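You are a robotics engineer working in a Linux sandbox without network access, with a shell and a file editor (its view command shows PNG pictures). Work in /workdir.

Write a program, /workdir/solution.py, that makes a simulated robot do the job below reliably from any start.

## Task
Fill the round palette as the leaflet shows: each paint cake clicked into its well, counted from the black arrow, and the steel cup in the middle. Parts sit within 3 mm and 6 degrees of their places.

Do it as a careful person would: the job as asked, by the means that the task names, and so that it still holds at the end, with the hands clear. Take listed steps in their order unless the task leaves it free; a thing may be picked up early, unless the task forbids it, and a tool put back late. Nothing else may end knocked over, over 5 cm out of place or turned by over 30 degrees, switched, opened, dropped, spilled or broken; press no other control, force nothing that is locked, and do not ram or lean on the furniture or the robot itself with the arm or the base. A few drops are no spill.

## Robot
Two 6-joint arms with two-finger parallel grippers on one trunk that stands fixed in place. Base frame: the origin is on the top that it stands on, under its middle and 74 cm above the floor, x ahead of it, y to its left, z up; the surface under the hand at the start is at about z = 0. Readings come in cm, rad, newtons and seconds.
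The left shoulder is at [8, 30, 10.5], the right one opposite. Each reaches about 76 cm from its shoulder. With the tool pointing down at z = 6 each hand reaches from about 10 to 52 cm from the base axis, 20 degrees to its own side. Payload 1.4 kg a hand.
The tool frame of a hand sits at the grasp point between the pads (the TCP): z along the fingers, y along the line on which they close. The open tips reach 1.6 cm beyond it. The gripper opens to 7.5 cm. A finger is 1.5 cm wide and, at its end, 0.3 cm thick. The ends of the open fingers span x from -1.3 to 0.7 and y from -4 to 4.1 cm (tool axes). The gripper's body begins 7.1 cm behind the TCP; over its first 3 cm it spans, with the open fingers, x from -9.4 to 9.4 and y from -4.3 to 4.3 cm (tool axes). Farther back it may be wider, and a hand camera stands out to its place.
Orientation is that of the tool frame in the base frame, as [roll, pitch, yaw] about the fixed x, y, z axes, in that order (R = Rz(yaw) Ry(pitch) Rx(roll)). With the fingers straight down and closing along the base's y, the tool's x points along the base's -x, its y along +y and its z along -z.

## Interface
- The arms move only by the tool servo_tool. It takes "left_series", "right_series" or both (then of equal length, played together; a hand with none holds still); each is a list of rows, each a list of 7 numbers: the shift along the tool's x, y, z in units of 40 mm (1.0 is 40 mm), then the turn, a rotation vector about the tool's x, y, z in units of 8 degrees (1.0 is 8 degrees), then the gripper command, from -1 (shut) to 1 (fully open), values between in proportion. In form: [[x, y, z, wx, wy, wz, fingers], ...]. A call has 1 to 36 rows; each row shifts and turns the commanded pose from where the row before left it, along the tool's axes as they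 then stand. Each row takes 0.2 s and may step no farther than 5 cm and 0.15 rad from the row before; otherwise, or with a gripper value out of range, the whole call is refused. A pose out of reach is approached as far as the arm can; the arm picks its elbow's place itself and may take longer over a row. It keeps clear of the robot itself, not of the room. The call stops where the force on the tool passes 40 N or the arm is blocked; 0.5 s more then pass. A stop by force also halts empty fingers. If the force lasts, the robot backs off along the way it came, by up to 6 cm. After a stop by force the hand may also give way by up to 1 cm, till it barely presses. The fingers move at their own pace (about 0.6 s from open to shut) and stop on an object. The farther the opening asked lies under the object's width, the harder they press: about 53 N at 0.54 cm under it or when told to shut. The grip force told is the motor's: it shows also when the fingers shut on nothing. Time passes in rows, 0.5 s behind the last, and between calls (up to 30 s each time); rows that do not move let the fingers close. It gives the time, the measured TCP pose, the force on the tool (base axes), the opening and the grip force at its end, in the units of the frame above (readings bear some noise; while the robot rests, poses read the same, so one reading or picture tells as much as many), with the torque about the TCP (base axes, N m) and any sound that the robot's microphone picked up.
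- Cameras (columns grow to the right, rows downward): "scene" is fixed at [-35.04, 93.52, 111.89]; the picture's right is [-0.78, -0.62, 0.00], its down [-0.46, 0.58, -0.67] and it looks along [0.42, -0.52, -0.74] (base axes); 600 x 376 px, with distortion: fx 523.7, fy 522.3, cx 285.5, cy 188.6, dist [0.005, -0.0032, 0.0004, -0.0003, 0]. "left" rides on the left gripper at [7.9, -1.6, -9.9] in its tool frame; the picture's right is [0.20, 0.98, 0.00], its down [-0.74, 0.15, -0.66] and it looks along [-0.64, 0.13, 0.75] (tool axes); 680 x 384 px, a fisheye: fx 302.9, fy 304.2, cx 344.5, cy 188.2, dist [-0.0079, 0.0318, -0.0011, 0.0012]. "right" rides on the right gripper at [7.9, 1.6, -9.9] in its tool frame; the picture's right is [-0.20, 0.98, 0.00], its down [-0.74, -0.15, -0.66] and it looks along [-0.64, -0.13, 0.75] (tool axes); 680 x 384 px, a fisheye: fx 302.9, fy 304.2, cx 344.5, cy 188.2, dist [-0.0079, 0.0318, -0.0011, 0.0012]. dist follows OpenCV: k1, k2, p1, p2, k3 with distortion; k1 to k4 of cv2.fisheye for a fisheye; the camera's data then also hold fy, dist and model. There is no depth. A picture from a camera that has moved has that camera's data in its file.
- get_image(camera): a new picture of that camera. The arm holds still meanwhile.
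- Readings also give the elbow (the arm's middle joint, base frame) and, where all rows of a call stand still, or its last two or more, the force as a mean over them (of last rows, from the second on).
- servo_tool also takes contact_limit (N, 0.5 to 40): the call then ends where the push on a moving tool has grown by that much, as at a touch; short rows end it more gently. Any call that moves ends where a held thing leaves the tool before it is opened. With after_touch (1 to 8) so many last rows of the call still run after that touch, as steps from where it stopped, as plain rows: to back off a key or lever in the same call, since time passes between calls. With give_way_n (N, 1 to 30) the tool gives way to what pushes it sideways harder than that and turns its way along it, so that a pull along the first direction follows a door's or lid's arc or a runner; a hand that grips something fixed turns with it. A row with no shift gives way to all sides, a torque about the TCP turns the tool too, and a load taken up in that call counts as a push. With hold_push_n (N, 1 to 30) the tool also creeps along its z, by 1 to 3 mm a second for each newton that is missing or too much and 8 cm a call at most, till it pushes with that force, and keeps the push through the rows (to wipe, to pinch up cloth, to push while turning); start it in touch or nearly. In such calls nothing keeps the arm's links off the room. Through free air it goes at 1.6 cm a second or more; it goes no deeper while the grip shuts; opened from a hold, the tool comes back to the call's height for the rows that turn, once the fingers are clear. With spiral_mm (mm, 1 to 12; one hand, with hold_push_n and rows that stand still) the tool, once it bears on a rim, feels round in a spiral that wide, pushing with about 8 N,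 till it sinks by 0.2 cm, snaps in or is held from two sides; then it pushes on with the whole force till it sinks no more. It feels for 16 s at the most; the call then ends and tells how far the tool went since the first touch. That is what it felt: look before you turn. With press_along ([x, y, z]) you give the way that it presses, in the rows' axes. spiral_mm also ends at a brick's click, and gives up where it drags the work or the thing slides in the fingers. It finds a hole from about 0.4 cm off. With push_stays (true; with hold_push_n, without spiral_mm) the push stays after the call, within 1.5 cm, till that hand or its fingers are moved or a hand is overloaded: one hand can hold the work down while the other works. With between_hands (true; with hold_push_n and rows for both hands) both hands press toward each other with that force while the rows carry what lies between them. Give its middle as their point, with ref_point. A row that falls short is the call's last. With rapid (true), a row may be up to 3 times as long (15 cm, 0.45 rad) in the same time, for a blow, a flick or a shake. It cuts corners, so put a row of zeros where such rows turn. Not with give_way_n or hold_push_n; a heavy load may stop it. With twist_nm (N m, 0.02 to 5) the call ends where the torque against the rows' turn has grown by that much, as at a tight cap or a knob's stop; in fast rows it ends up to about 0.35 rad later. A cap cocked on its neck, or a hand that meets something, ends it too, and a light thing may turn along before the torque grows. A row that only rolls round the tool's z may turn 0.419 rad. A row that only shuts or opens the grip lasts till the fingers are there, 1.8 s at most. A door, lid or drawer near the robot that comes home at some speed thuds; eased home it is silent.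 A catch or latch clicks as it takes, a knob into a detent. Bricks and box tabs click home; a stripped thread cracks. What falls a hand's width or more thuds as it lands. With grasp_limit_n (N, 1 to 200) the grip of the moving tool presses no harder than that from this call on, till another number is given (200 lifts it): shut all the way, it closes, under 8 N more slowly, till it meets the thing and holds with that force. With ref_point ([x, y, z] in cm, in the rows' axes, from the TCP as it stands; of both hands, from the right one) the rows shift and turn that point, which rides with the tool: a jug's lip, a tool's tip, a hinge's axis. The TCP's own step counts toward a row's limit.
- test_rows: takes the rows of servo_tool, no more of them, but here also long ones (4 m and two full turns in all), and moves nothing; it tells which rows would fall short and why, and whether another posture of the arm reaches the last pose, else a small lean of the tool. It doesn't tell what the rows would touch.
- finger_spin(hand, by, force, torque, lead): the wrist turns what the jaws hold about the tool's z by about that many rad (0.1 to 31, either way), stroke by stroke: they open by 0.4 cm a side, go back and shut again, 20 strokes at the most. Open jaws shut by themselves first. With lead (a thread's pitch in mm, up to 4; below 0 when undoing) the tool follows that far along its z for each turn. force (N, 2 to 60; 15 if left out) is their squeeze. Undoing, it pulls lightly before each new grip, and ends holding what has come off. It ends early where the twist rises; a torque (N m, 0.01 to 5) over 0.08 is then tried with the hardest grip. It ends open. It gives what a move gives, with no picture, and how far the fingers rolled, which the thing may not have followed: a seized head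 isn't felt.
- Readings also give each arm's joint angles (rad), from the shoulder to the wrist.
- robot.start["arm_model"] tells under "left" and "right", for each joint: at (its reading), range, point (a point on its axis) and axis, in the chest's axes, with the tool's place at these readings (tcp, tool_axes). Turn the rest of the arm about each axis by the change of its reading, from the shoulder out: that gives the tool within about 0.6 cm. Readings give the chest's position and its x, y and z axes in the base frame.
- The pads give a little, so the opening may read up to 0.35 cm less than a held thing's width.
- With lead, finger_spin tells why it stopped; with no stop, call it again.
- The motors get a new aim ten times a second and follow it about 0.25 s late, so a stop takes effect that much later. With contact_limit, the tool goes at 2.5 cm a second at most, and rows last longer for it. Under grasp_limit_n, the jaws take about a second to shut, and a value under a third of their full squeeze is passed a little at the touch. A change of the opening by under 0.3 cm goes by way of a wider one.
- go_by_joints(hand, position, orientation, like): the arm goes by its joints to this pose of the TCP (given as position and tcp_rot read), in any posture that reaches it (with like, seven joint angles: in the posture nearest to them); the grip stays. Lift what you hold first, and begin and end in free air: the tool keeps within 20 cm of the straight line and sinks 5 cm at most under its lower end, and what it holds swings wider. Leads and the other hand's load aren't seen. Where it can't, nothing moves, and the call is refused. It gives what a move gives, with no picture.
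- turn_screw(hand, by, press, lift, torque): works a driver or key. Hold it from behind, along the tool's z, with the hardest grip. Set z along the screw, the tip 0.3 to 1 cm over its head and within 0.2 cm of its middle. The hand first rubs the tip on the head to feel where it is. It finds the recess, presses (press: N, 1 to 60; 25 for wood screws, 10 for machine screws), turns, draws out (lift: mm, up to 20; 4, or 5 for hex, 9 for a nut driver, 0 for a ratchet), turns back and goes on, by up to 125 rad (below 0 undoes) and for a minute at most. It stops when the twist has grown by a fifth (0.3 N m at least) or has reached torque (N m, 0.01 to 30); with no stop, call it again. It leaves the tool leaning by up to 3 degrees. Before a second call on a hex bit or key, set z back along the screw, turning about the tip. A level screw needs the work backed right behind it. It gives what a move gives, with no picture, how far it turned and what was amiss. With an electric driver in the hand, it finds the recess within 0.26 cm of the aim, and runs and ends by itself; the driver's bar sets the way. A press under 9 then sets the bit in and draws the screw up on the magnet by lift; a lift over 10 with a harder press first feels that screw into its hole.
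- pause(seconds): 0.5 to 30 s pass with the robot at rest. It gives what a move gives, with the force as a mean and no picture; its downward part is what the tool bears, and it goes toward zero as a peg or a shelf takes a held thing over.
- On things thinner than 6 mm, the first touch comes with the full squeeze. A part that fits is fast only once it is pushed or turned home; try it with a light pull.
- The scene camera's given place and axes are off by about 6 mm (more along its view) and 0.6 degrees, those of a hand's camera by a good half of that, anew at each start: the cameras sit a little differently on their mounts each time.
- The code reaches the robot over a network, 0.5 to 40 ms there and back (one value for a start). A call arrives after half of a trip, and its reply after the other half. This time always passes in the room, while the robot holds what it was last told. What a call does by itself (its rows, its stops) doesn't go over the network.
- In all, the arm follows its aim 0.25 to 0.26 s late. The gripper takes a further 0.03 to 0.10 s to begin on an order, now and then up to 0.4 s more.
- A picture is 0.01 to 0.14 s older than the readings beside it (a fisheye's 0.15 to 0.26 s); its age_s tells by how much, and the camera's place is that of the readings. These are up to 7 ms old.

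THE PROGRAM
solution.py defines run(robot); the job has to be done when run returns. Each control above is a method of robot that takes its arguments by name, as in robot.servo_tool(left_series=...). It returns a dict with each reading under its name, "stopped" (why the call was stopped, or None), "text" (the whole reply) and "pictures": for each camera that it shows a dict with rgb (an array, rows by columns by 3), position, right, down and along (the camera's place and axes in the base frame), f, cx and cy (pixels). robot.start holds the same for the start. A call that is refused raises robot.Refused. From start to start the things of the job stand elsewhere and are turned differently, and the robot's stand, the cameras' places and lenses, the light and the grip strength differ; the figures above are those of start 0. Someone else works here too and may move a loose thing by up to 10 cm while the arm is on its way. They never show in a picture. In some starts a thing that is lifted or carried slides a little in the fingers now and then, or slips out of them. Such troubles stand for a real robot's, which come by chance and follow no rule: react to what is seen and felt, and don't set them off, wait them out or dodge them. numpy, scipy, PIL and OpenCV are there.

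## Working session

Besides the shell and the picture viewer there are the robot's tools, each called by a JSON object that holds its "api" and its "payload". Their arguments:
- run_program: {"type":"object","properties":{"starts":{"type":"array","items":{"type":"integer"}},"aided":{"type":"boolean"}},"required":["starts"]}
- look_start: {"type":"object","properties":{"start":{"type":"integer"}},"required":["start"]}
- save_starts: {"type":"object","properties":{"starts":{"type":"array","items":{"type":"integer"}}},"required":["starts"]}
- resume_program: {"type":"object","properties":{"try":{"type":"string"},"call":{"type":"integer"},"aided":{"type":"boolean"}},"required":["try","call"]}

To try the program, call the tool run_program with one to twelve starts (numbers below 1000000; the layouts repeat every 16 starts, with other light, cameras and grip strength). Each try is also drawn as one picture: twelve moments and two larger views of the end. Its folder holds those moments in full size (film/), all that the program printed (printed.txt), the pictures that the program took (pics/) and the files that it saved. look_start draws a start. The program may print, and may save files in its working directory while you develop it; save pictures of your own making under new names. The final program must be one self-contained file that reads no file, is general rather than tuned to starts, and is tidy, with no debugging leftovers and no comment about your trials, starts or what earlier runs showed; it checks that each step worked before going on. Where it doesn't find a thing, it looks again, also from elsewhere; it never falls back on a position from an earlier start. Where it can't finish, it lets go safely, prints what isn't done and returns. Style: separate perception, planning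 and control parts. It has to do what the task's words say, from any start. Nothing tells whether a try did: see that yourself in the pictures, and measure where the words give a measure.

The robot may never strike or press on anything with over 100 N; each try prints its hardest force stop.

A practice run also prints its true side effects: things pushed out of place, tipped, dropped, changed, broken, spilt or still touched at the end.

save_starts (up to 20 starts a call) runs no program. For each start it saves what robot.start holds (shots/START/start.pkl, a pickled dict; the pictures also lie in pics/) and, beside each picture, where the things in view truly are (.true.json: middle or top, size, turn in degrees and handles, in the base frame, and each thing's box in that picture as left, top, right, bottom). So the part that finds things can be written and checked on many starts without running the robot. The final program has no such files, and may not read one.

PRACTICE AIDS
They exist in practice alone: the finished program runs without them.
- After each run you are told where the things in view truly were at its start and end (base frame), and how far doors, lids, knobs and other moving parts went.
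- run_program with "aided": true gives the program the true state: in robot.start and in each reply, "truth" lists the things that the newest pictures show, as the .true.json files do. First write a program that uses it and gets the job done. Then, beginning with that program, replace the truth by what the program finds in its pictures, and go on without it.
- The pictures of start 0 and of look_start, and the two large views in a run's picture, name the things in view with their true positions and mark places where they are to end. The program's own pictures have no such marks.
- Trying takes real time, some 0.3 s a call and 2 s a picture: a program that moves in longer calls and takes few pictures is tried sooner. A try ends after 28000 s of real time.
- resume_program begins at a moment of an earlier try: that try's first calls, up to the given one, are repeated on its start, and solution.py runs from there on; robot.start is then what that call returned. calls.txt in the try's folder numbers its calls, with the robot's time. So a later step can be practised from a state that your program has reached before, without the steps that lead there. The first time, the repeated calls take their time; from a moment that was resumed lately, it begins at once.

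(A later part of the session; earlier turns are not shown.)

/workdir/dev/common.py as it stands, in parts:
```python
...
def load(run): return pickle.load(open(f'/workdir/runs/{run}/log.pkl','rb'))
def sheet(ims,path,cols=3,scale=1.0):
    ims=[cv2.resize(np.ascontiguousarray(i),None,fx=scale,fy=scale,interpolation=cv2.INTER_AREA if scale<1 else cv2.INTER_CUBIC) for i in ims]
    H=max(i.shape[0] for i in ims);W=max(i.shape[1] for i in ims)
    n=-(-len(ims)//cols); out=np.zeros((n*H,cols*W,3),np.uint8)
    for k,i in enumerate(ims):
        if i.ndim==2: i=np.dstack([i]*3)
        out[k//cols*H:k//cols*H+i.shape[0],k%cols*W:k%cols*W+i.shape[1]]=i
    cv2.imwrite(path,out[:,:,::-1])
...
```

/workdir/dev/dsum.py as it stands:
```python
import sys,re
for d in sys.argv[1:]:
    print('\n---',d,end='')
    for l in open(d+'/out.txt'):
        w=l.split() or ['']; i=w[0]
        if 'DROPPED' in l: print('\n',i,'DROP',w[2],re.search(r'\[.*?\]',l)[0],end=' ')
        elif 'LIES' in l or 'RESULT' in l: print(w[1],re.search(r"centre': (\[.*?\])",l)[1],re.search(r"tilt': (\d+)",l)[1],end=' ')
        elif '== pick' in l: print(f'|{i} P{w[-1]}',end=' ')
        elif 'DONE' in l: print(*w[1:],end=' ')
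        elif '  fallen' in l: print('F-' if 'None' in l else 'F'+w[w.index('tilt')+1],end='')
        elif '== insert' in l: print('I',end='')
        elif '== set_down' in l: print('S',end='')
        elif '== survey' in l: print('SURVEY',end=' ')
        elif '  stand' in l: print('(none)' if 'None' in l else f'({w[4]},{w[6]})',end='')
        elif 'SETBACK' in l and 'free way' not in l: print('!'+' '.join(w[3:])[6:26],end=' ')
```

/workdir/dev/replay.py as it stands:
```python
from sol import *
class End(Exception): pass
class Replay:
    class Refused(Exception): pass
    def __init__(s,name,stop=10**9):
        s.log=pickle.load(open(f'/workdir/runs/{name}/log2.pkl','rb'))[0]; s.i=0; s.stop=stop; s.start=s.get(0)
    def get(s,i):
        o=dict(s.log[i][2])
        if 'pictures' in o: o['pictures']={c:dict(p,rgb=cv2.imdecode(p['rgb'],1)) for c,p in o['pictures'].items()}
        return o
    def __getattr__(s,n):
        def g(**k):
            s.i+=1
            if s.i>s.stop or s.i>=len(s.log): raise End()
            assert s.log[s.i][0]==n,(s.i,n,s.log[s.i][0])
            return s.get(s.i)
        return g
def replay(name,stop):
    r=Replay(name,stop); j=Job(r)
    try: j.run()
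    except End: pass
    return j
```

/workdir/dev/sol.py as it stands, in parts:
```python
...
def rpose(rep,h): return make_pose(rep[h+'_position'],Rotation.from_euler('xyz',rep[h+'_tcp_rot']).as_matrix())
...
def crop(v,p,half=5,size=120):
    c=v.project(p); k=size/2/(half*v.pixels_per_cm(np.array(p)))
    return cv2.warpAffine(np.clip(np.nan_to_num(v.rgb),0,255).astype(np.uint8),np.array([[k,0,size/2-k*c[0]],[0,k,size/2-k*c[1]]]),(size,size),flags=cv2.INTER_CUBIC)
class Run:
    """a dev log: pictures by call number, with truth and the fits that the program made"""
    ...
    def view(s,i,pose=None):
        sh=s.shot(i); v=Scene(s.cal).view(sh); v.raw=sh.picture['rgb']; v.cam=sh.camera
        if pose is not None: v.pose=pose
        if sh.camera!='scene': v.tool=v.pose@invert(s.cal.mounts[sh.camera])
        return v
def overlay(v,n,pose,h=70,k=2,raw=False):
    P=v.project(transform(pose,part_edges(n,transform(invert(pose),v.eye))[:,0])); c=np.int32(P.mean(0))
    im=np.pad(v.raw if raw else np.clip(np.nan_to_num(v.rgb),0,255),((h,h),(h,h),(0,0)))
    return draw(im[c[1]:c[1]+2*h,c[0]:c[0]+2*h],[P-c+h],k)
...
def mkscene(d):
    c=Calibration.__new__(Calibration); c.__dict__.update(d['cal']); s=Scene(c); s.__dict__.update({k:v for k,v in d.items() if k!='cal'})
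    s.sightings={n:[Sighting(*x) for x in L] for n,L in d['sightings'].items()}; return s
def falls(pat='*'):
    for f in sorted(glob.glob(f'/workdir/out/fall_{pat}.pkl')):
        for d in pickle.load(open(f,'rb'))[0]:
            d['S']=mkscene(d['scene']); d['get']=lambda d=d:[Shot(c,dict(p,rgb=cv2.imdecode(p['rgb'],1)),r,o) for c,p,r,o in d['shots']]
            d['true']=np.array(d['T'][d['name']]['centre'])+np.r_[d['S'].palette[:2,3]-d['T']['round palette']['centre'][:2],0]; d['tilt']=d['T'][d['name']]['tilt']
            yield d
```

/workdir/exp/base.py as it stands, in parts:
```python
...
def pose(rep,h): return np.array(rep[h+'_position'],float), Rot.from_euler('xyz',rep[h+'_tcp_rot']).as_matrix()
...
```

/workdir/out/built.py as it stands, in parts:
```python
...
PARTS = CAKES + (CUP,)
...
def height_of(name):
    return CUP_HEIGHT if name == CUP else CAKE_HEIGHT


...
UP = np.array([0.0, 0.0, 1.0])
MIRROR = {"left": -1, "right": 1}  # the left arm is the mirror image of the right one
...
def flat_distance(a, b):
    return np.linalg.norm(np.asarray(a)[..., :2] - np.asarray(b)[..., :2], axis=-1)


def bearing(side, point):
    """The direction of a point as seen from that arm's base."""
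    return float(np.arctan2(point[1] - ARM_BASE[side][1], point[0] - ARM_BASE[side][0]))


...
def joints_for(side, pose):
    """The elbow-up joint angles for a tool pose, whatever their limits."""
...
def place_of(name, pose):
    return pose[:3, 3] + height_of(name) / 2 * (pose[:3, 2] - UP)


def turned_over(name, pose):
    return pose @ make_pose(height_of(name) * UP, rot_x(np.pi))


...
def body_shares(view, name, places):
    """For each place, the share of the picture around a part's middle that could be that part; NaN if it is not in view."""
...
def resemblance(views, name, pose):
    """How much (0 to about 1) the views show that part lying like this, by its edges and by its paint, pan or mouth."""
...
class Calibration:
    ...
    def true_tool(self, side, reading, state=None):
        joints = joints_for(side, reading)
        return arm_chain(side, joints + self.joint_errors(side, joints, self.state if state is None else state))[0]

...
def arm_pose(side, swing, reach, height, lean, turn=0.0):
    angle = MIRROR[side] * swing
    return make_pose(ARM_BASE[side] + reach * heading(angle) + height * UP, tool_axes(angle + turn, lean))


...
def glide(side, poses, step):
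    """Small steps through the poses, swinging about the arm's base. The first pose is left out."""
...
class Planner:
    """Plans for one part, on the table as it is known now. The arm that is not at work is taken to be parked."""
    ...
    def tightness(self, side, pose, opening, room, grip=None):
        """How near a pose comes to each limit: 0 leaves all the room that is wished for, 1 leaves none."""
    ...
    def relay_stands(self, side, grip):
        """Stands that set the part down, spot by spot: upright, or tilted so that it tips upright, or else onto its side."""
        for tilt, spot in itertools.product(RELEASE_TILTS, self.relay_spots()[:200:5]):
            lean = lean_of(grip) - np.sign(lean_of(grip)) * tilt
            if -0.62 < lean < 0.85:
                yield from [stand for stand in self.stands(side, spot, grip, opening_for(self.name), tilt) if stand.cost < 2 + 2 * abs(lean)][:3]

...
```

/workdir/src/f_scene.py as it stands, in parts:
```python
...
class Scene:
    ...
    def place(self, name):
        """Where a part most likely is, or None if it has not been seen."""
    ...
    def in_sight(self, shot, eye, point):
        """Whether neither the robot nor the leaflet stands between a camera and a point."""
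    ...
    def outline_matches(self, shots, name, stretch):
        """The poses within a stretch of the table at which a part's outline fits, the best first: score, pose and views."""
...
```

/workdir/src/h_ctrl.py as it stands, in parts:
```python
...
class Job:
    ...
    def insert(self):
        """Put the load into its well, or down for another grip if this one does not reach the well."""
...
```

{"api": "run_program", "payload": {"starts": [1,2,6,9,11,13], "aided": true}}

```text
start 1: the program ran to its end; ended at 925 s after 468 calls; force stops 0; side effects: none; picture: runs/014_start1/film.png
truly, at the start (base frame, cm): round palette middle [34.2, -16.9, 1.0], turned -93.0 degrees; steel water cup middle [28.3, -37.7, 2.4], turned 18.0 degrees; yellow paint cake middle [44.4, -38.4, 0.9], turned -54.0 degrees; orange paint cake middle [10.6, -16.5, 0.9], turned -92.0 degrees; pink paint cake middle [28.4, 3.6, 1.5], turned 138.0 degrees; purple paint cake middle [35.7, 8.1, 1.5], turned 130.0 degrees; blue paint cake middle [37.0, -42.6, 1.5], turned 104.0 degrees; teal paint cake middle [51.5, 13.3, 0.9], turned 87.0 degrees; green paint cake middle [11.7, -10.1, 0.9], turned 132.0 degrees; brown paint cake middle [39.2, 0.2, 1.5], turned 88.0 degrees; black paint cake middle [13.5, -23.9, 0.9], turned 87.0 degrees; white paint cake middle [13.7, 10.9, 0.9], turned -178.0 degrees; second cake board middle [30.4, -40.2, 0.5], turned -84.0 degrees; colour wheel leaflet middle [57.3, -13.3, 13.3], turned -90.0 degrees; first cake board middle [30.7, 4.8, 0.5], turned -95.0 degrees
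truly, at the end (base frame, cm): round palette middle [34.2, -16.9, 1.0], turned -93.0 degrees; steel water cup middle [20.8, 2.3, 2.7], turned -56.0 degrees; yellow paint cake middle [44.4, -38.4, 0.9], turned -54.0 degrees; orange paint cake middle [10.6, -16.5, 0.9], turned -92.0 degrees; red paint cake middle [14.7, -41.5, 0.9], turned -148.0 degrees; pink paint cake middle [28.4, 3.6, 1.5], turned 138.0 degrees; purple paint cake middle [35.7, 8.1, 1.5], turned 130.0 degrees; blue paint cake middle [26.2, -16.5, 2.1], turned 171.0 degrees; teal paint cake middle [51.5, 13.3, 0.9], turned 87.0 degrees; green paint cake middle [11.7, -10.1, 0.9], turned 132.0 degrees; brown paint cake middle [39.2, 0.2, 1.5], turned 88.0 degrees; black paint cake middle [38.6, -10.2, 2.1], turned -171.0 degrees; white paint cake middle [13.7, 10.9, 0.9], turned -178.0 degrees; second cake board middle [30.4, -40.2, 0.5], turned -84.0 degrees; first cake board middle [30.7, 4.8, 0.5], turned -95.0 degrees
black: it does not show under the hand as expected
cup: it does not show near where it fell
cup: it does not show near where it fell
cup: it is not where it was seen
cup: it is not where it was seen
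cup: it is not where it was seen
cup: it is not where it was seen

start 2: the program ran to its end; ended at 712 s after 391 calls; force stops 0; side effects: none; picture: runs/014_start2/film.png
truly, at the start (base frame, cm): round palette middle [31.2, -6.6, 1.0], turned -88.0 degrees; steel water cup middle [38.4, -23.3, 2.4], turned 134.0 degrees; yellow paint cake middle [47.4, -34.2, 0.9], turned -124.0 degrees; orange paint cake middle [33.2, 17.1, 1.5], turned -97.0 degrees; red paint cake middle [21.7, -44.4, 0.9], turned -27.0 degrees; pink paint cake middle [12.3, 6.0, 0.9], turned -132.0 degrees; purple paint cake middle [49.6, 27.2, 0.9], turned 138.0 degrees; blue paint cake middle [46.0, -1.8, 0.9], turned 5.0 degrees; teal paint cake middle [39.4, 10.8, 1.5], turned 141.0 degrees; green paint cake middle [35.2, -42.5, 0.9], turned -57.0 degrees; brown paint cake middle [13.6, 11.8, 0.9], turned 68.0 degrees; black paint cake middle [15.5, -14.7, 0.9], turned -37.0 degrees; white paint cake middle [22.1, 18.6, 1.5], turned -108.0 degrees; second cake board middle [31.5, -28.0, 0.5], turned -90.0 degrees; first cake board middle [30.7, 16.0, 0.5], turned -92.0 degrees; colour wheel leaflet middle [59.7, -4.7, 13.3], turned -87.0 degrees
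truly, at the end (base frame, cm): round palette middle [31.2, -6.6, 1.0], turned -88.0 degrees; steel water cup middle [31.3, -6.6, 3.0], turned 162.0 degrees; yellow paint cake middle [47.4, -34.2, 0.9], turned -124.0 degrees; orange paint cake middle [33.2, 17.1, 1.5], turned -97.0 degrees; red paint cake middle [44.7, -34.3, 1.3], turned 90.0 degrees; pink paint cake middle [12.3, 6.0, 0.9], turned -132.0 degrees; purple paint cake middle [49.6, 27.2, 0.9], turned 138.0 degrees; blue paint cake middle [46.0, -1.8, 0.9], turned 5.0 degrees; teal paint cake middle [39.4, 10.8, 1.5], turned 141.0 degrees; green paint cake middle [35.2, -42.5, 0.9], turned -57.0 degrees; brown paint cake middle [13.6, 11.8, 0.9], turned 68.0 degrees; black paint cake middle [35.0, 0.5, 2.1], turned 59.0 degrees; white paint cake middle [22.1, 18.6, 1.5], turned -108.0 degrees; second cake board middle [31.5, -28.0, 0.5], turned -90.0 degrees; first cake board middle [30.7, 16.0, 0.5], turned -92.0 degrees
red: it does not show near where it fell
cup: it is not where it was seen

start 6: the program ran to its end; ended at 795 s after 437 calls; force stops 0; side effects: none; picture: runs/014_start6/film.png
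truly, at the start (base frame, cm): round palette middle [31.5, -11.0, 1.0], turned -90.0 degrees; steel water cup middle [37.1, -32.9, 2.4], turned -32.0 degrees; yellow paint cake middle [15.9, -4.9, 0.9], turned 90.0 degrees; orange paint cake middle [45.3, 6.2, 0.9], turned 47.0 degrees; red paint cake middle [14.0, -38.2, 0.9], turned -35.0 degrees; pink paint cake middle [55.9, 16.5, 0.9], turned 125.0 degrees; purple paint cake middle [25.6, 13.2, 1.5], turned 61.0 degrees; blue paint cake middle [36.4, -47.7, 0.9], turned 151.0 degrees; teal paint cake middle [48.0, 14.2, 0.9], turned 25.0 degrees; green paint cake middle [45.7, -9.4, 0.9], turned 142.0 degrees; brown paint cake middle [29.4, 8.3, 1.5], turned 38.0 degrees; black paint cake middle [44.3, -39.7, 0.9], turned -102.0 degrees; white paint cake middle [12.4, 7.4, 0.9], turned 74.0 degrees; second cake board middle [31.5, -33.0, 0.5], turned -90.0 degrees; first cake board middle [31.5, 11.0, 0.5], turned -90.0 degrees; colour wheel leaflet middle [59.3, -15.4, 13.3], turned -90.0 degrees
truly, at the end (base frame, cm): round palette middle [31.5, -11.0, 1.0], turned -90.0 degrees; steel water cup middle [31.6, -10.9, 3.0], turned -60.0 degrees; yellow paint cake middle [18.0, 2.2, 0.9], turned -128.0 degrees; orange paint cake middle [13.2, -8.4, 0.9], turned 108.0 degrees; red paint cake middle [14.0, -38.2, 0.9], turned -35.0 degrees; pink paint cake middle [55.9, 16.5, 0.9], turned 125.0 degrees; purple paint cake middle [25.6, 13.2, 1.5], turned 61.0 degrees; blue paint cake middle [36.4, -47.7, 0.9], turned 151.0 degrees; teal paint cake middle [48.0, 14.2, 0.9], turned 25.0 degrees; green paint cake middle [45.7, -9.4, 0.9], turned 142.0 degrees; brown paint cake middle [48.1, -0.3, 1.3],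 turned -4.0 degrees; black paint cake middle [44.3, -39.7, 0.9], turned -102.0 degrees; white paint cake middle [12.4, 7.4, 0.9], turned 74.0 degrees; second cake board middle [31.5, -33.0, 0.5], turned -90.0 degrees; first cake board middle [31.5, 11.0, 0.5], turned -90.0 degrees
yellow: it does not show near where it fell
brown: it is not where it was seen
brown: it is not where it was seen
brown: it is not where it was seen
brown: it is not where it was seen

start 9: the program crashed; ended at 441 s after 255 calls; force stops 0; side effects: wheel cup is still touched; picture: runs/014_start9/film.png
truly, at the start (base frame, cm): round palette middle [31.3, 8.0, 1.0], turned -94.0 degrees; steel water cup middle [10.2, -5.2, 1.8], turned 46.0 degrees; yellow paint cake middle [17.0, 12.4, 0.9], turned 159.0 degrees; orange paint cake middle [45.4, 8.0, 0.9], turned 93.0 degrees; red paint cake middle [46.4, -17.6, 0.9], turned 68.0 degrees; pink paint cake middle [18.1, 27.8, 0.9], turned 52.0 degrees; purple paint cake middle [30.7, 28.2, 1.5], turned 28.0 degrees; blue paint cake middle [40.0, -23.3, 1.5], turned -19.0 degrees; teal paint cake middle [17.2, -1.0, 0.9], turned 12.0 degrees; green paint cake middle [27.7, -20.6, 1.5], turned 97.0 degrees; brown paint cake middle [55.7, 36.5, 0.9], turned -66.0 degrees; black paint cake middle [16.4, -7.8, 0.9], turned 9.0 degrees; white paint cake middle [26.7, 32.8, 1.5], turned -76.0 degrees; first cake board middle [31.5, 31.0, 0.5], turned -90.0 degrees; second cake board middle [32.9, -16.2, 0.5], turned -101.0 degrees; colour wheel leaflet middle [59.0, 11.5, 13.3], turned -88.0 degrees
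truly, at the end (base frame, cm): round palette middle [31.3, 8.0, 1.0], turned -94.0 degrees; steel water cup middle [0.3, -15.7, 8.5], turned -85.0 degrees; yellow paint cake middle [17.0, 12.4, 0.9], turned 159.0 degrees; orange paint cake middle [45.4, 8.0, 0.9], turned 93.0 degrees; red paint cake middle [46.4, -17.6, 0.9], turned 68.0 degrees; pink paint cake middle [18.1, 27.8, 0.9], turned 52.0 degrees; purple paint cake middle [30.7, 28.2, 1.5], turned 27.0 degrees; blue paint cake middle [40.1, -23.3, 1.5], turned -18.0 degrees; teal paint cake middle [24.7, 12.6, 2.1], turned -54.0 degrees; green paint cake middle [27.7, -20.8, 1.5], turned 98.0 degrees; brown paint cake middle [31.9, 16.0, 2.1], turned 83.0 degrees; black paint cake middle [16.4, -7.8, 0.9], turned 9.0 degrees; white paint cake middle [26.7, 32.8, 1.5], turned -76.0 degrees; first cake board middle [31.5, 31.0, 0.5], turned -90.0 degrees; second cake board middle [32.9, -16.3, 0.5], turned -100.0 degrees
truly, parts that move: light switch rocker turns from -7 (shut) to 7 (open) degrees: 7 at the start, 7 to 7 on the way, 7 at the end
Traceback (most recent call last):
  File "solution.py", line 1926, in run
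    job=Job(r); job.run(); P('end t',r.last['t'],'clicked',len(job.clicked),'seated',len(job.scene.seated))
                ~~~~~~~^^
  File "solution.py", line 1952, in drop_run
    try: self.fit(name); break
         ~~~~~~~~^^^^^^
  File "solution.py", line 1811, in fit
    self.set_down()
    ~~~~~~~~~~~~~^^
  File "solution.py", line 1893, in g
    out=f(*a,**k)
  File "solution.py", line 1779, in set_down
    stand = self.go_above(name, Planner(self.scene, name).relay_stands(side, self.load.pose), 0)
  File "solution.py", line 1894, in g
    if after: after(out,*a)
              ~~~~~^^^^^^^^
  File "solution.py", line 1904, in <lambda>
    hook(Job,'go_above',lambda s,j,n,st,*a: P('  stand',*((s.side,'lean %.2f turn %.2f cost %.2f'%(lean_of(s.grip),wrap(yaw_of(s.pose)+np.pi-bearing(s.side,s.pose[:3,3])),s.cost),s.hover[:3,3]-s.pose[:3,3],'err',difference(j.arms.tool(s.side),s.hover)[:3]) if s else (None,len(st)))))
                                                                                                                                                                                                                                                                                 ~~~^^^^
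TypeError: object of type 'generator' has no len()

start 11: the program ran to its end; ended at 595 s after 334 calls; force stops 0; side effects: none; picture: runs/014_start11/film.png
truly, at the start (base frame, cm): round palette middle [30.4, -0.7, 1.0], turned -87.0 degrees; steel water cup middle [22.8, -38.4, 1.8], turned -161.0 degrees; yellow paint cake middle [-0.6, -11.5, 0.9], turned -20.0 degrees; orange paint cake middle [29.2, 17.6, 1.5], turned -135.0 degrees; red paint cake middle [14.6, -35.8, 0.9], turned 34.0 degrees; pink paint cake middle [45.4, 30.3, 0.9], turned -57.0 degrees; purple paint cake middle [25.7, 33.5, 0.9], turned 119.0 degrees; blue paint cake middle [14.9, -1.7, 0.9], turned 60.0 degrees; teal paint cake middle [17.3, 37.3, 0.9], turned 149.0 degrees; green paint cake middle [29.9, -23.4, 1.5], turned 157.0 degrees; brown paint cake middle [23.9, 19.9, 1.5], turned -173.0 degrees; black paint cake middle [41.9, -18.2, 0.9], turned -100.0 degrees; white paint cake middle [18.3, 23.0, 1.5], turned -104.0 degrees; second cake board middle [26.5, -23.0, 0.5], turned -90.0 degrees; first cake board middle [25.0, 20.7, 0.5], turned -90.0 degrees; colour wheel leaflet middle [55.4, 2.5, 13.3], turned -90.0 degrees
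truly, at the end (base frame, cm): round palette middle [30.4, -0.7, 1.0], turned -87.0 degrees; steel water cup middle [30.4, -0.7, 3.0], turned 145.0 degrees; yellow paint cake middle [-0.6, -11.5, 0.9], turned -20.0 degrees; orange paint cake middle [29.1, 17.6, 1.5], turned -135.0 degrees; red paint cake middle [14.6, -35.8, 0.9], turned 34.0 degrees; pink paint cake middle [45.4, 30.3, 0.9], turned -57.0 degrees; purple paint cake middle [25.7, 33.5, 0.9], turned 119.0 degrees; blue paint cake middle [14.9, -1.7, 0.9], turned 60.0 degrees; teal paint cake middle [23.3, 3.0, 2.1], turned 172.0 degrees; green paint cake middle [29.9, -23.4, 1.5], turned 157.0 degrees; brown paint cake middle [30.1, 7.3, 2.1], turned -138.0 degrees; black paint cake middle [41.9, -18.2, 0.9], turned -100.0 degrees; white paint cake middle [18.3, 23.0, 1.5], turned -104.0 degrees; second cake board middle [26.5, -23.0, 0.5], turned -90.0 degrees; first cake board middle [24.9, 20.7, 0.5], turned -90.0 degrees
cup: it does not show under the hand as expected
cup: it does not show near where it fell

start 13: the program ran to its end; ended at 741 s after 393 calls; force stops 0; side effects: none; picture: runs/014_start13/film.png
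truly, at the start (base frame, cm): round palette middle [31.5, -11.0, 1.0], turned -90.0 degrees; steel water cup middle [36.0, -48.3, 1.8], turned 20.0 degrees; yellow paint cake middle [15.9, -34.6, 0.9], turned -173.0 degrees; orange paint cake middle [17.0, 24.4, 0.9], turned 177.0 degrees; red paint cake middle [27.6, -49.7, 0.9], turned -7.0 degrees; pink paint cake middle [30.8, 9.2, 1.5], turned -172.0 degrees; purple paint cake middle [44.9, 4.3, 0.9], turned -135.0 degrees; blue paint cake middle [45.1, -27.3, 0.9], turned 32.0 degrees; teal paint cake middle [24.7, 5.6, 1.5], turned 116.0 degrees; green paint cake middle [9.7, -14.4, 0.9], turned -93.0 degrees; brown paint cake middle [17.4, -14.4, 0.9], turned -131.0 degrees; black paint cake middle [45.0, -12.0, 0.9], turned -177.0 degrees; white paint cake middle [10.9, -4.0, 0.9], turned -173.0 degrees; second cake board middle [31.5, -33.0, 0.5], turned -90.0 degrees; first cake board middle [31.5, 11.0, 0.5], turned -90.0 degrees; colour wheel leaflet middle [58.4, -6.1, 13.3], turned -90.0 degrees
truly, at the end (base frame, cm): round palette middle [31.4, -11.0, 1.0], turned -90.0 degrees; steel water cup middle [31.4, -11.0, 3.0], turned -146.0 degrees; yellow paint cake middle [15.9, -34.6, 0.9], turned -173.0 degrees; orange paint cake middle [17.0, 24.4, 0.9], turned 177.0 degrees; red paint cake middle [27.6, -49.7, 0.9], turned -7.0 degrees; pink paint cake middle [27.4, -18.0, 2.1], turned 47.0 degrees; blue paint cake middle [45.1, -27.3, 0.9], turned 32.0 degrees; teal paint cake middle [25.1, 6.2, 1.5], turned 124.0 degrees; green paint cake middle [9.7, -14.4, 0.9], turned -93.0 degrees; brown paint cake middle [17.4, -14.4, 0.9], turned -131.0 degrees; black paint cake middle [35.4,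 -4.1, 2.1], turned -94.0 degrees; white paint cake middle [10.5, -3.3, 0.9], turned -172.0 degrees; second cake board middle [31.5, -33.0, 0.5], turned -90.0 degrees; first cake board middle [31.5, 11.0, 0.5], turned -90.0 degrees
cup: no hand can bring it to its well
cup: it does not show near where it fell
```

```bash
cd /workdir && cp solution.py out/sol_014.py && python dev/dsum.py runs/014_* | cut -c1-400
```

```text
--- runs/014_start1SURVEY |28 P0 (0.15,0.00)RESULT [37.2, -43.0, 7.1] 0 
 40 DROP blue [ 36.67 -25.92   9.95] LIES [36.9, -29.0, 0.9] 0 |41 P0 F0(0.15,-1.00)I(0.15,0.00)RESULT [26.2, -16.5, 2.1] 0 DONE blue True |66 P0 (0.00,-0.59)RESULT [13.6, -23.8, 7.7] 0 
 79 DROP black [ 14.8  -23.28   9.65] LIES [25.7, -25.2, 0.9] 0 |80 P0 F0F0(0.15,0.40)!s not show under the |102 P0 F15F0(0.15,-0.60)I(0.15,0.00)RESULT [38.6, -10.2, 2.1] 0 DONE black True |139 P0 (0.15,0.00)RESULT [28.4, -38.2, 8.6] 0 
 151 DROP cup [ 30.22 -37.04   9.67] LIES [35.1, -41.1, 2.9] 90 |152 P90 F90(1.42,-0.19)S(1.42,0.00)|175 P90 F-!s not show near wher SURVEY F90|214 P90 F-!s not show near wher SURVEY F90|252 P90 F90(-0.82,-0.96)S(-0.83,-1.39)|276 P0 F0(0.15,0.00)RESULT [20.0, -8.3, 8.1] 0 
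 297 DROP cup [20.51 -7.43 10.12] LIES [23.4, -7.7, 1.8] 0 |298 P0 F0(0.15,0.00)RESULT [23.5, -7.6, 8.3] 0 
 318 DROP cup [23.97 -6.56  9.47] LIES [20.8, 2.3, 2.7] 172 |319 P172 F180F180(-2.39,0.00)!not where it was see SURVEY F165|370 P172 F180(-2.39,0.00)!not where it was see SURVEY F165|412 P172 F180(-2.39,0.00)!not where it was see SURVEY F165|455 P172 F180(-2.39,0.00)!not where it was see RESULT [20.8, 2.3, 2.7] 172 DONE cup False 
--- runs/014_start11SURVEY |28 P0 (0.15,0.60)RESULT [17.0, 37.1, 7.5] 1 
 41 DROP teal [24.93 14.31 10.1 ] LIES [20.9, 9.0, 0.9] 0 |42 P0 F0(0.15,0.00)I(0.15,0.00)RESULT [23.3, 3.0, 2.1] 0 DONE teal True |69 P0 (0.15,0.00)RESULT [23.9, 20.0, 7.6] 0 
 81 DROP brown [23.75 19.85 10.35] LIES [26.4, 15.2, 1.9] 90 |82 P90 F90(-1.57,-0.88)S(-1.58,0.00)|105 P90 F90(-1.12,0.01)S(-1.12,1.18)|132 P0 F0(0.15,0.00)I(0.15,0.00)RESULT [30.1, 7.3, 2.1] 0 DONE brown True |160 P0 (0.15,-0.20)RESULT [22.7, -38.3, 8.4] 0 
 173 DROP cup [ 22.45 -38.39  10.2 ] LIES [29.6, -34.4, 1.8] 0 |174 P0 F15F0(0.15,0.00)RESULT [29.5, -34.3, 8.4] 1 
 202 DROP cup [ 29.9  -14.31   9.39] LIES [31.9, -13.0, 2.6] 69 |203 P69 F105(-1.08,-0.29)!s not show under the |218 P69 F75(-0.56,1.26)S(-0.55,1.39)|242 P0 F0(0.15,0.00)RESULT [14.5, 7.4, 8.3] 0 
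 263 DROP cup [19.27  4.95  9.39] LIES [6.8, 14.8, 1.8] 0 |264 P0 F-!s not show near wher SURVEY F0|303 P0 F0(0.15,0.40)I(0.15,0.00)RESULT [30.4, -0.7, 3.0] 0 DONE cup True 
--- runs/014_start13SURVEY |28 P0 (0.30,0.00)(0.30,-0.00)RESULT [35.1, 8.4, 7.8] 0 
 43 DROP pink [32.92 -3.36  9.69] LIES [34.4, -8.0, 2.5] 90 |44 P90 F90(0.97,-1.64)S(0.97,0.00)|65 P0 F0(0.15,0.00)I(0.15,0.00)RESULT [27.4, -18.0, 2.1] 0 DONE pink True |95 P0 (0.30,-0.00)RESULT [44.4, -12.4, 7.8] 0 
 110 DROP black [ 44.26 -12.51  10.01] LIES [45.1, -9.0, 0.9] 0 |111 P0 F0(0.30,-0.40)I(0.30,0.00)RESULT [35.4, -4.1, 2.1] 0 DONE black True |139 P0 (0.15,0.00)RESULT [35.9, -48.0, 8.4] 0 
 151 DROP cup [ 34.72 -37.09  10.  ] LIES [41.3, -33.0, 3.2] 77 |152 P77 F75(1.15,0.59)S(1.15,0.00)|177 P0 F0(0.15,0.00)RESULT [14.6, 5.0, 7.8] 0 
 199 DROP cup [19.98  0.05 10.36] LIES [13.9, -5.7, 2.3] 91 |200 P91 F90F90(none)!d can bring it to it SURVEY F90|247 P91 F90(-0.97,0.27)S(-0.92,-1.39)|277 P0 F0(0.15,0.00)RESULT [16.0, 7.8, 8.3] 1 
 300 DROP cup [ 31.71 -11.31   9.14] LIES [34.6, -9.8, 3.7] 23 |301 P23 F-!s not show near wher SURVEY F30|337 P23 F15(0.24,-0.22)S(0.24,0.00)|359 P0 F0(0.15,0.00)I(0.15,0.00)RESULT [31.4, -11.0, 3.0] 0 DONE cup True 
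--- runs/014_start2SURVEY |28 P0 (0.15,0.00)RESULT [21.5, -44.2, 7.5] 0 
 40 DROP red [ 26.7  -21.31  10.39] LIES [44.7, -34.3, 1.3] 90 |41 P90 F-!s not show near wher SURVEY F-SURVEY F-SURVEY F-RESULT [44.7, -34.3, 1.3] 90 DONE red False |141 P0 (0.15,0.00)RESULT [15.3, -14.7, 7.1] 0 
 156 DROP black [30.91 -6.43  9.38] LIES [31.9, -7.9, 2.5] 29 |157 P29 F15(-0.26,-0.21)S(-0.27,0.00)|182 P0 F0(0.15,0.00)I(0.15,0.00)RESULT [35.0, 0.5, 2.1] 0 DONE black True |211 P0 (0.15,0.00)RESULT [38.8, -23.4, 8.4] 0 
 224 DROP cup [ 38.16 -23.29   9.41] LIES [48.6, -26.9, 1.8] 180 |225 P180 F180F180(-2.39,0.20)!not where it was see SURVEY F180F-|272 P180 F180(-2.39,-0.00)S(-2.39,-0.59)|293 P90 F90(-0.82,-0.51)S(-0.83,-0.99)|316 P0 F0(0.15,0.00)RESULT [13.9, -8.6, 7.9] 0 
 337 DROP cup [18.81 -7.73  9.19] LIES [17.4, -10.1, 1.8] 0 |338 P0 F0(0.15,0.00)RESULT [17.5, -9.9, 8.0] 0 
 359 DROP cup [17.07 -9.72  9.28] LIES [16.0, -10.2, 1.8] 0 |360 P0 F0(0.15,0.00)I(0.15,0.00)RESULT [31.3, -6.6, 3.0] 0 DONE cup True 
--- runs/014_start6SURVEY |28 P0 (0.15,0.00)RESULT [16.0, -5.0, 7.3] 1 
 40 DROP yellow [15.25 -5.   10.1 ] LIES [18.0, 2.2, 0.9] 180 |41 P180 F180F-!s not show near wher SURVEY F-SURVEY F-SURVEY F-RESULT [18.0, 2.2, 0.9] 180 DONE yellow False |150 P0 (0.15,0.00)RESULT [29.4, 8.4, 7.4] 0 
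 163 DROP brown [29.21  2.71  9.59] LIES [48.1, -0.3, 1.3] 90 |164 P90 F0F0(0.30,0.20)!not where it was see SURVEY F0F-|209 P90 F0(0.30,0.00)!not where it was see SURVEY F0F-|250 P90 F45(-0.48,-0.18)S(-0.49,1.39)|274 P90 F0(0.15,0.00)!not where it was see SURVEY F0F-|317 P90 F15(0.25,-1.02)!not where it was see RESULT [48.1, -0.3, 1.3] 90 DONE brown False |328 P0 (0.15,0.00)RESULT [37.4, -33.0, 8.
 340 DROP cup [ 36.79 -32.8    9.11] LIES [39.1, -36.7, 2.4] 0 |341 P0 F0(0.15,0.00)RESULT [39.3, -36.9, 8.8] 0 
 361 DROP cup [ 30.8  -10.84  10.47] LIES [33.7, -10.5, 3.8] 0 |362 P0 F0(0.15,-0.00)RESULT [33.7, -10.4, 9.9] 0 
 382 DROP cup [ 31.69 -10.53   9.89] LIES [31.1, -11.8, 3.8] 69 |383 P69 F75(-0.56,0.16)S(-0.56,-0.59)|407 P0 F0(0.00,-0.40)I(-0.00,0.00)RESULT [31.6, -10.9, 3.0] 0 DONE cup True 
--- runs/014_start9SURVEY |28 P0 (0.15,0.00)RESULT [17.2, -1.1, 7.1] 0 
 41 DROP teal [17.02 -0.69  9.39] LIES [21.1, -8.3, 0.9] 180 |42 P180 F180F180(2.54,-1.18)S(2.54,0.20)|74 P90 F90(-0.82,-0.44)S(-0.81,0.98)|98 P0 F0(0.15,0.00)I(0.14,0.00)RESULT [24.7, 12.6, 2.1] 0 DONE teal True |125 P0 (0.45,-1.21)(0.75,-1.01)RESULT [55.9, 36.5, 7.6] 0 
 140 DROP brown [47.96 28.83  9.8 ] LIES [44.0, 30.5, 1.3] 90 |141 P90 F90(1.72,0.10)S(1.72,0.00)|165 P90 F90(-0.82,0.61)S(-0.81,-1.38)|190 P0 F0(0.15,0.00)I(0.15,0.00)RESULT [31.9, 16.0, 2.1] 0 DONE brown True |218 P0 (0.15,0.00)RESULT [10.2, -5.5, 8.2] 0 
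 230 DROP cup [10.07 -4.94 10.38] LIES [0.1, -15.4, 1.8] 180 |231 P180 F180F180(2.54,0.98)S(name).relay_stands(side,,0))(none)
```

```bash
cd /workdir && sed -i 's/(None,len(st))/(None,)/' exp/tail.py out/sol_014.py && mkdir -p out/old && mv out/fall_013* out/old/ && export OMP_NUM_THREADS=1 OPENBLAS_NUM_THREADS=1
grep -B1 "not where it was" runs/014_start[12]/out.txt | grep fit | cut -c1-150
(timeout 560 python dev/mk_fall.py out/sol_014.py 014_start1 014_start9 014_start13 &  timeout 560 python dev/mk_fall.py out/sol_014.py 014_start2 014_start6 014_start11; wait)
```

```text
runs/014_start1/out.txt-339   fit cup [21.31  2.77  4.55] [-0.03 -0.05 -1.  ] 57 0.30 False true [20.8, 2.3, 2.7] tilt 172
runs/014_start1/out.txt-382   fit cup [21.57  2.7   4.42] [ 0.02 -0.05 -1.  ] 56 0.25 False true [20.8, 2.3, 2.7] tilt 172
runs/014_start1/out.txt-424   fit cup [21.62  2.63  4.35] [ 0.03 -0.06 -1.  ] 56 0.36 False true [20.8, 2.3, 2.7] tilt 172
runs/014_start1/out.txt-467   fit cup [21.46  2.83  4.5 ] [-0.02 -0.05 -1.  ] 58 0.26 False true [20.8, 2.3, 2.7] tilt 172
runs/014_start2/out.txt-242   fit cup [ 48.14 -25.85   3.87] [-0.03  0.06 -1.  ] 60 0.15 False true [46.9, -24.4, 1.8] tilt 180
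014_start2 AssertionError((273, 'get_image', 'servo_tool'))
014_start2 7 1
014_start1 14 2
014_start6 10 2
014_start9 9 24
014_start11 12 3
014_start13 13 4
```

```bash
cd /workdir && export OMP_NUM_THREADS=1 OPENBLAS_NUM_THREADS=1; cat > /tmp/t.py <<'EOF'
import sys; sys.path.insert(0,'dev')
from sol import *
ims=[]
for d in falls():
    k=(d['run'][9:],d['i']); n=d['name']; s=d['S']
    if not any(k[0]==r and 0<k[1]-i<12 for r,i in (('1',175),('11',264),('13',301),('2',41),('6',50),('6',164))): continue
    sh=d['get'](); V=[s.view(x) for x in sh]; p=d['true']-height_of(n)/2*UP
    print(k,n,p,d['stretch'].mean(0),np.array([body_shares(v,n,p[None])[0] for v in V]),[int(s.in_sight(x,v.eye,p+height_of(n)*UP)) for x,v in zip(sh,V)],[o for o in PARTS if s.place(o) is not None and flat_distance(s.place(o),p)<3.5],
      [(round(sc,2),round(max(resemblance(W,n,q) for q in (m,turned_over(n,m))),2),len(W)) for sc,m,W in s.outline_matches(sh,n,d['stretch']) if flat_distance(place_of(n,m),p)<2])
    ims.append(np.hstack([crop(v,d['true'],7,130) for v in (V*2)[:4]]))
R=Run('014_start1'); E=[e for e in R.ev if e[0]=='fit' and not e[6] and e[2]=='cup'][:2]; R2=Run('014_start2'); E2=[e for e in R2.ev if e[0]=='fit' and not e[6] and e[2]=='cup'][:1]
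ims.append(np.hstack([cv2.resize(overlay(r.view(e[1],e[3]),'cup',e[4],70,1,True),(130,130)) for r,e in [(R,e) for e in E]+[(R2,e) for e in E2]*2]))
sheet(ims,'out/a.png',2)
i,sc,n,side,grip=pickle.load(open(f'out/fall_014_start9.pkl','rb'))[1][-1]; s=mkscene(sc); p=Planner(s,n); st=next(p.relay_stands(side,grip))
R=Run('014_start9'); t=s.calibration.true_tool(side,rpose(R.rep[i],side)); print(side,t[:3,3],joints_for(side,t),st.hover[:3,3])
sw=[MIRROR[side] * bearing(side, pose[:3, 3]) for pose in (t, st.hover)]
print(np.array([p.tightness(side,q,4.4,2,grip) for q in glide(side,[t,*[arm_pose(side,w,13.5,11,-.15) for w in sw],st.hover],3.5)]).T[:2].round(1))
EOF
python /tmp/t.py | sed 's/np.float[0-9]*//g'
```

```text
('1', 183) cup [20.71 -5.4   0.5 ] [19.97 -6.02] [0.56 0.61 0.83 0.61] [1, 1, 1, 1] [] [((0.5), (0.32), 4)]
('11', 272) cup [ 6.76 14.66  0.  ] [21.07  4.62] [ nan  nan  nan 0.17] [1, 1, 1, 1] [] []
('13', 307) cup [ 34.94 -10.09   1.9 ] [ 33.83 -10.43] [1. 1. 1.] [1, 1, 1] [] [((0.34), (0.53), 3)]
('2', 49) red [ 44.3  -34.08   0.45] [ 27.88 -20.85] [ nan  nan 0.17 0.11] [1, 1, 1, 1] ['yellow'] []
('6', 58) yellow [17.31  2.26  0.05] [17.24  2.39] [0.17 0.17 0.   0.17] [1, 1, 1, 1] [] []
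('6', 170) brown [47.45 -0.2   0.45] [30.62  2.68] [0.28  nan 0.33] [1, 1, 1] [] [((0.44), (0.51), 2), ((0.37), (0.34), 2)]
right [ -0.25 -15.04   9.06] [ 2.39  0.16  2.05  1.46  1.86 -0.47] [13.9   3.55  9.68]
[[0.5 0.5 0.5 0.4 0.4 0.3 0.2 0.2 0.1 0.1 0.1 0.1 0.1 0.1 0.1 0.  0.  0.  0.  0.  0.  0.  0. ]
 [0.  0.  0.  0.3 0.8 1.2 1.5 1.4 1.  0.7 0.2 0.2 0.2 0.2 0.2 0.  0.  0.  0.  0.  0.  0.  0. ]]
```

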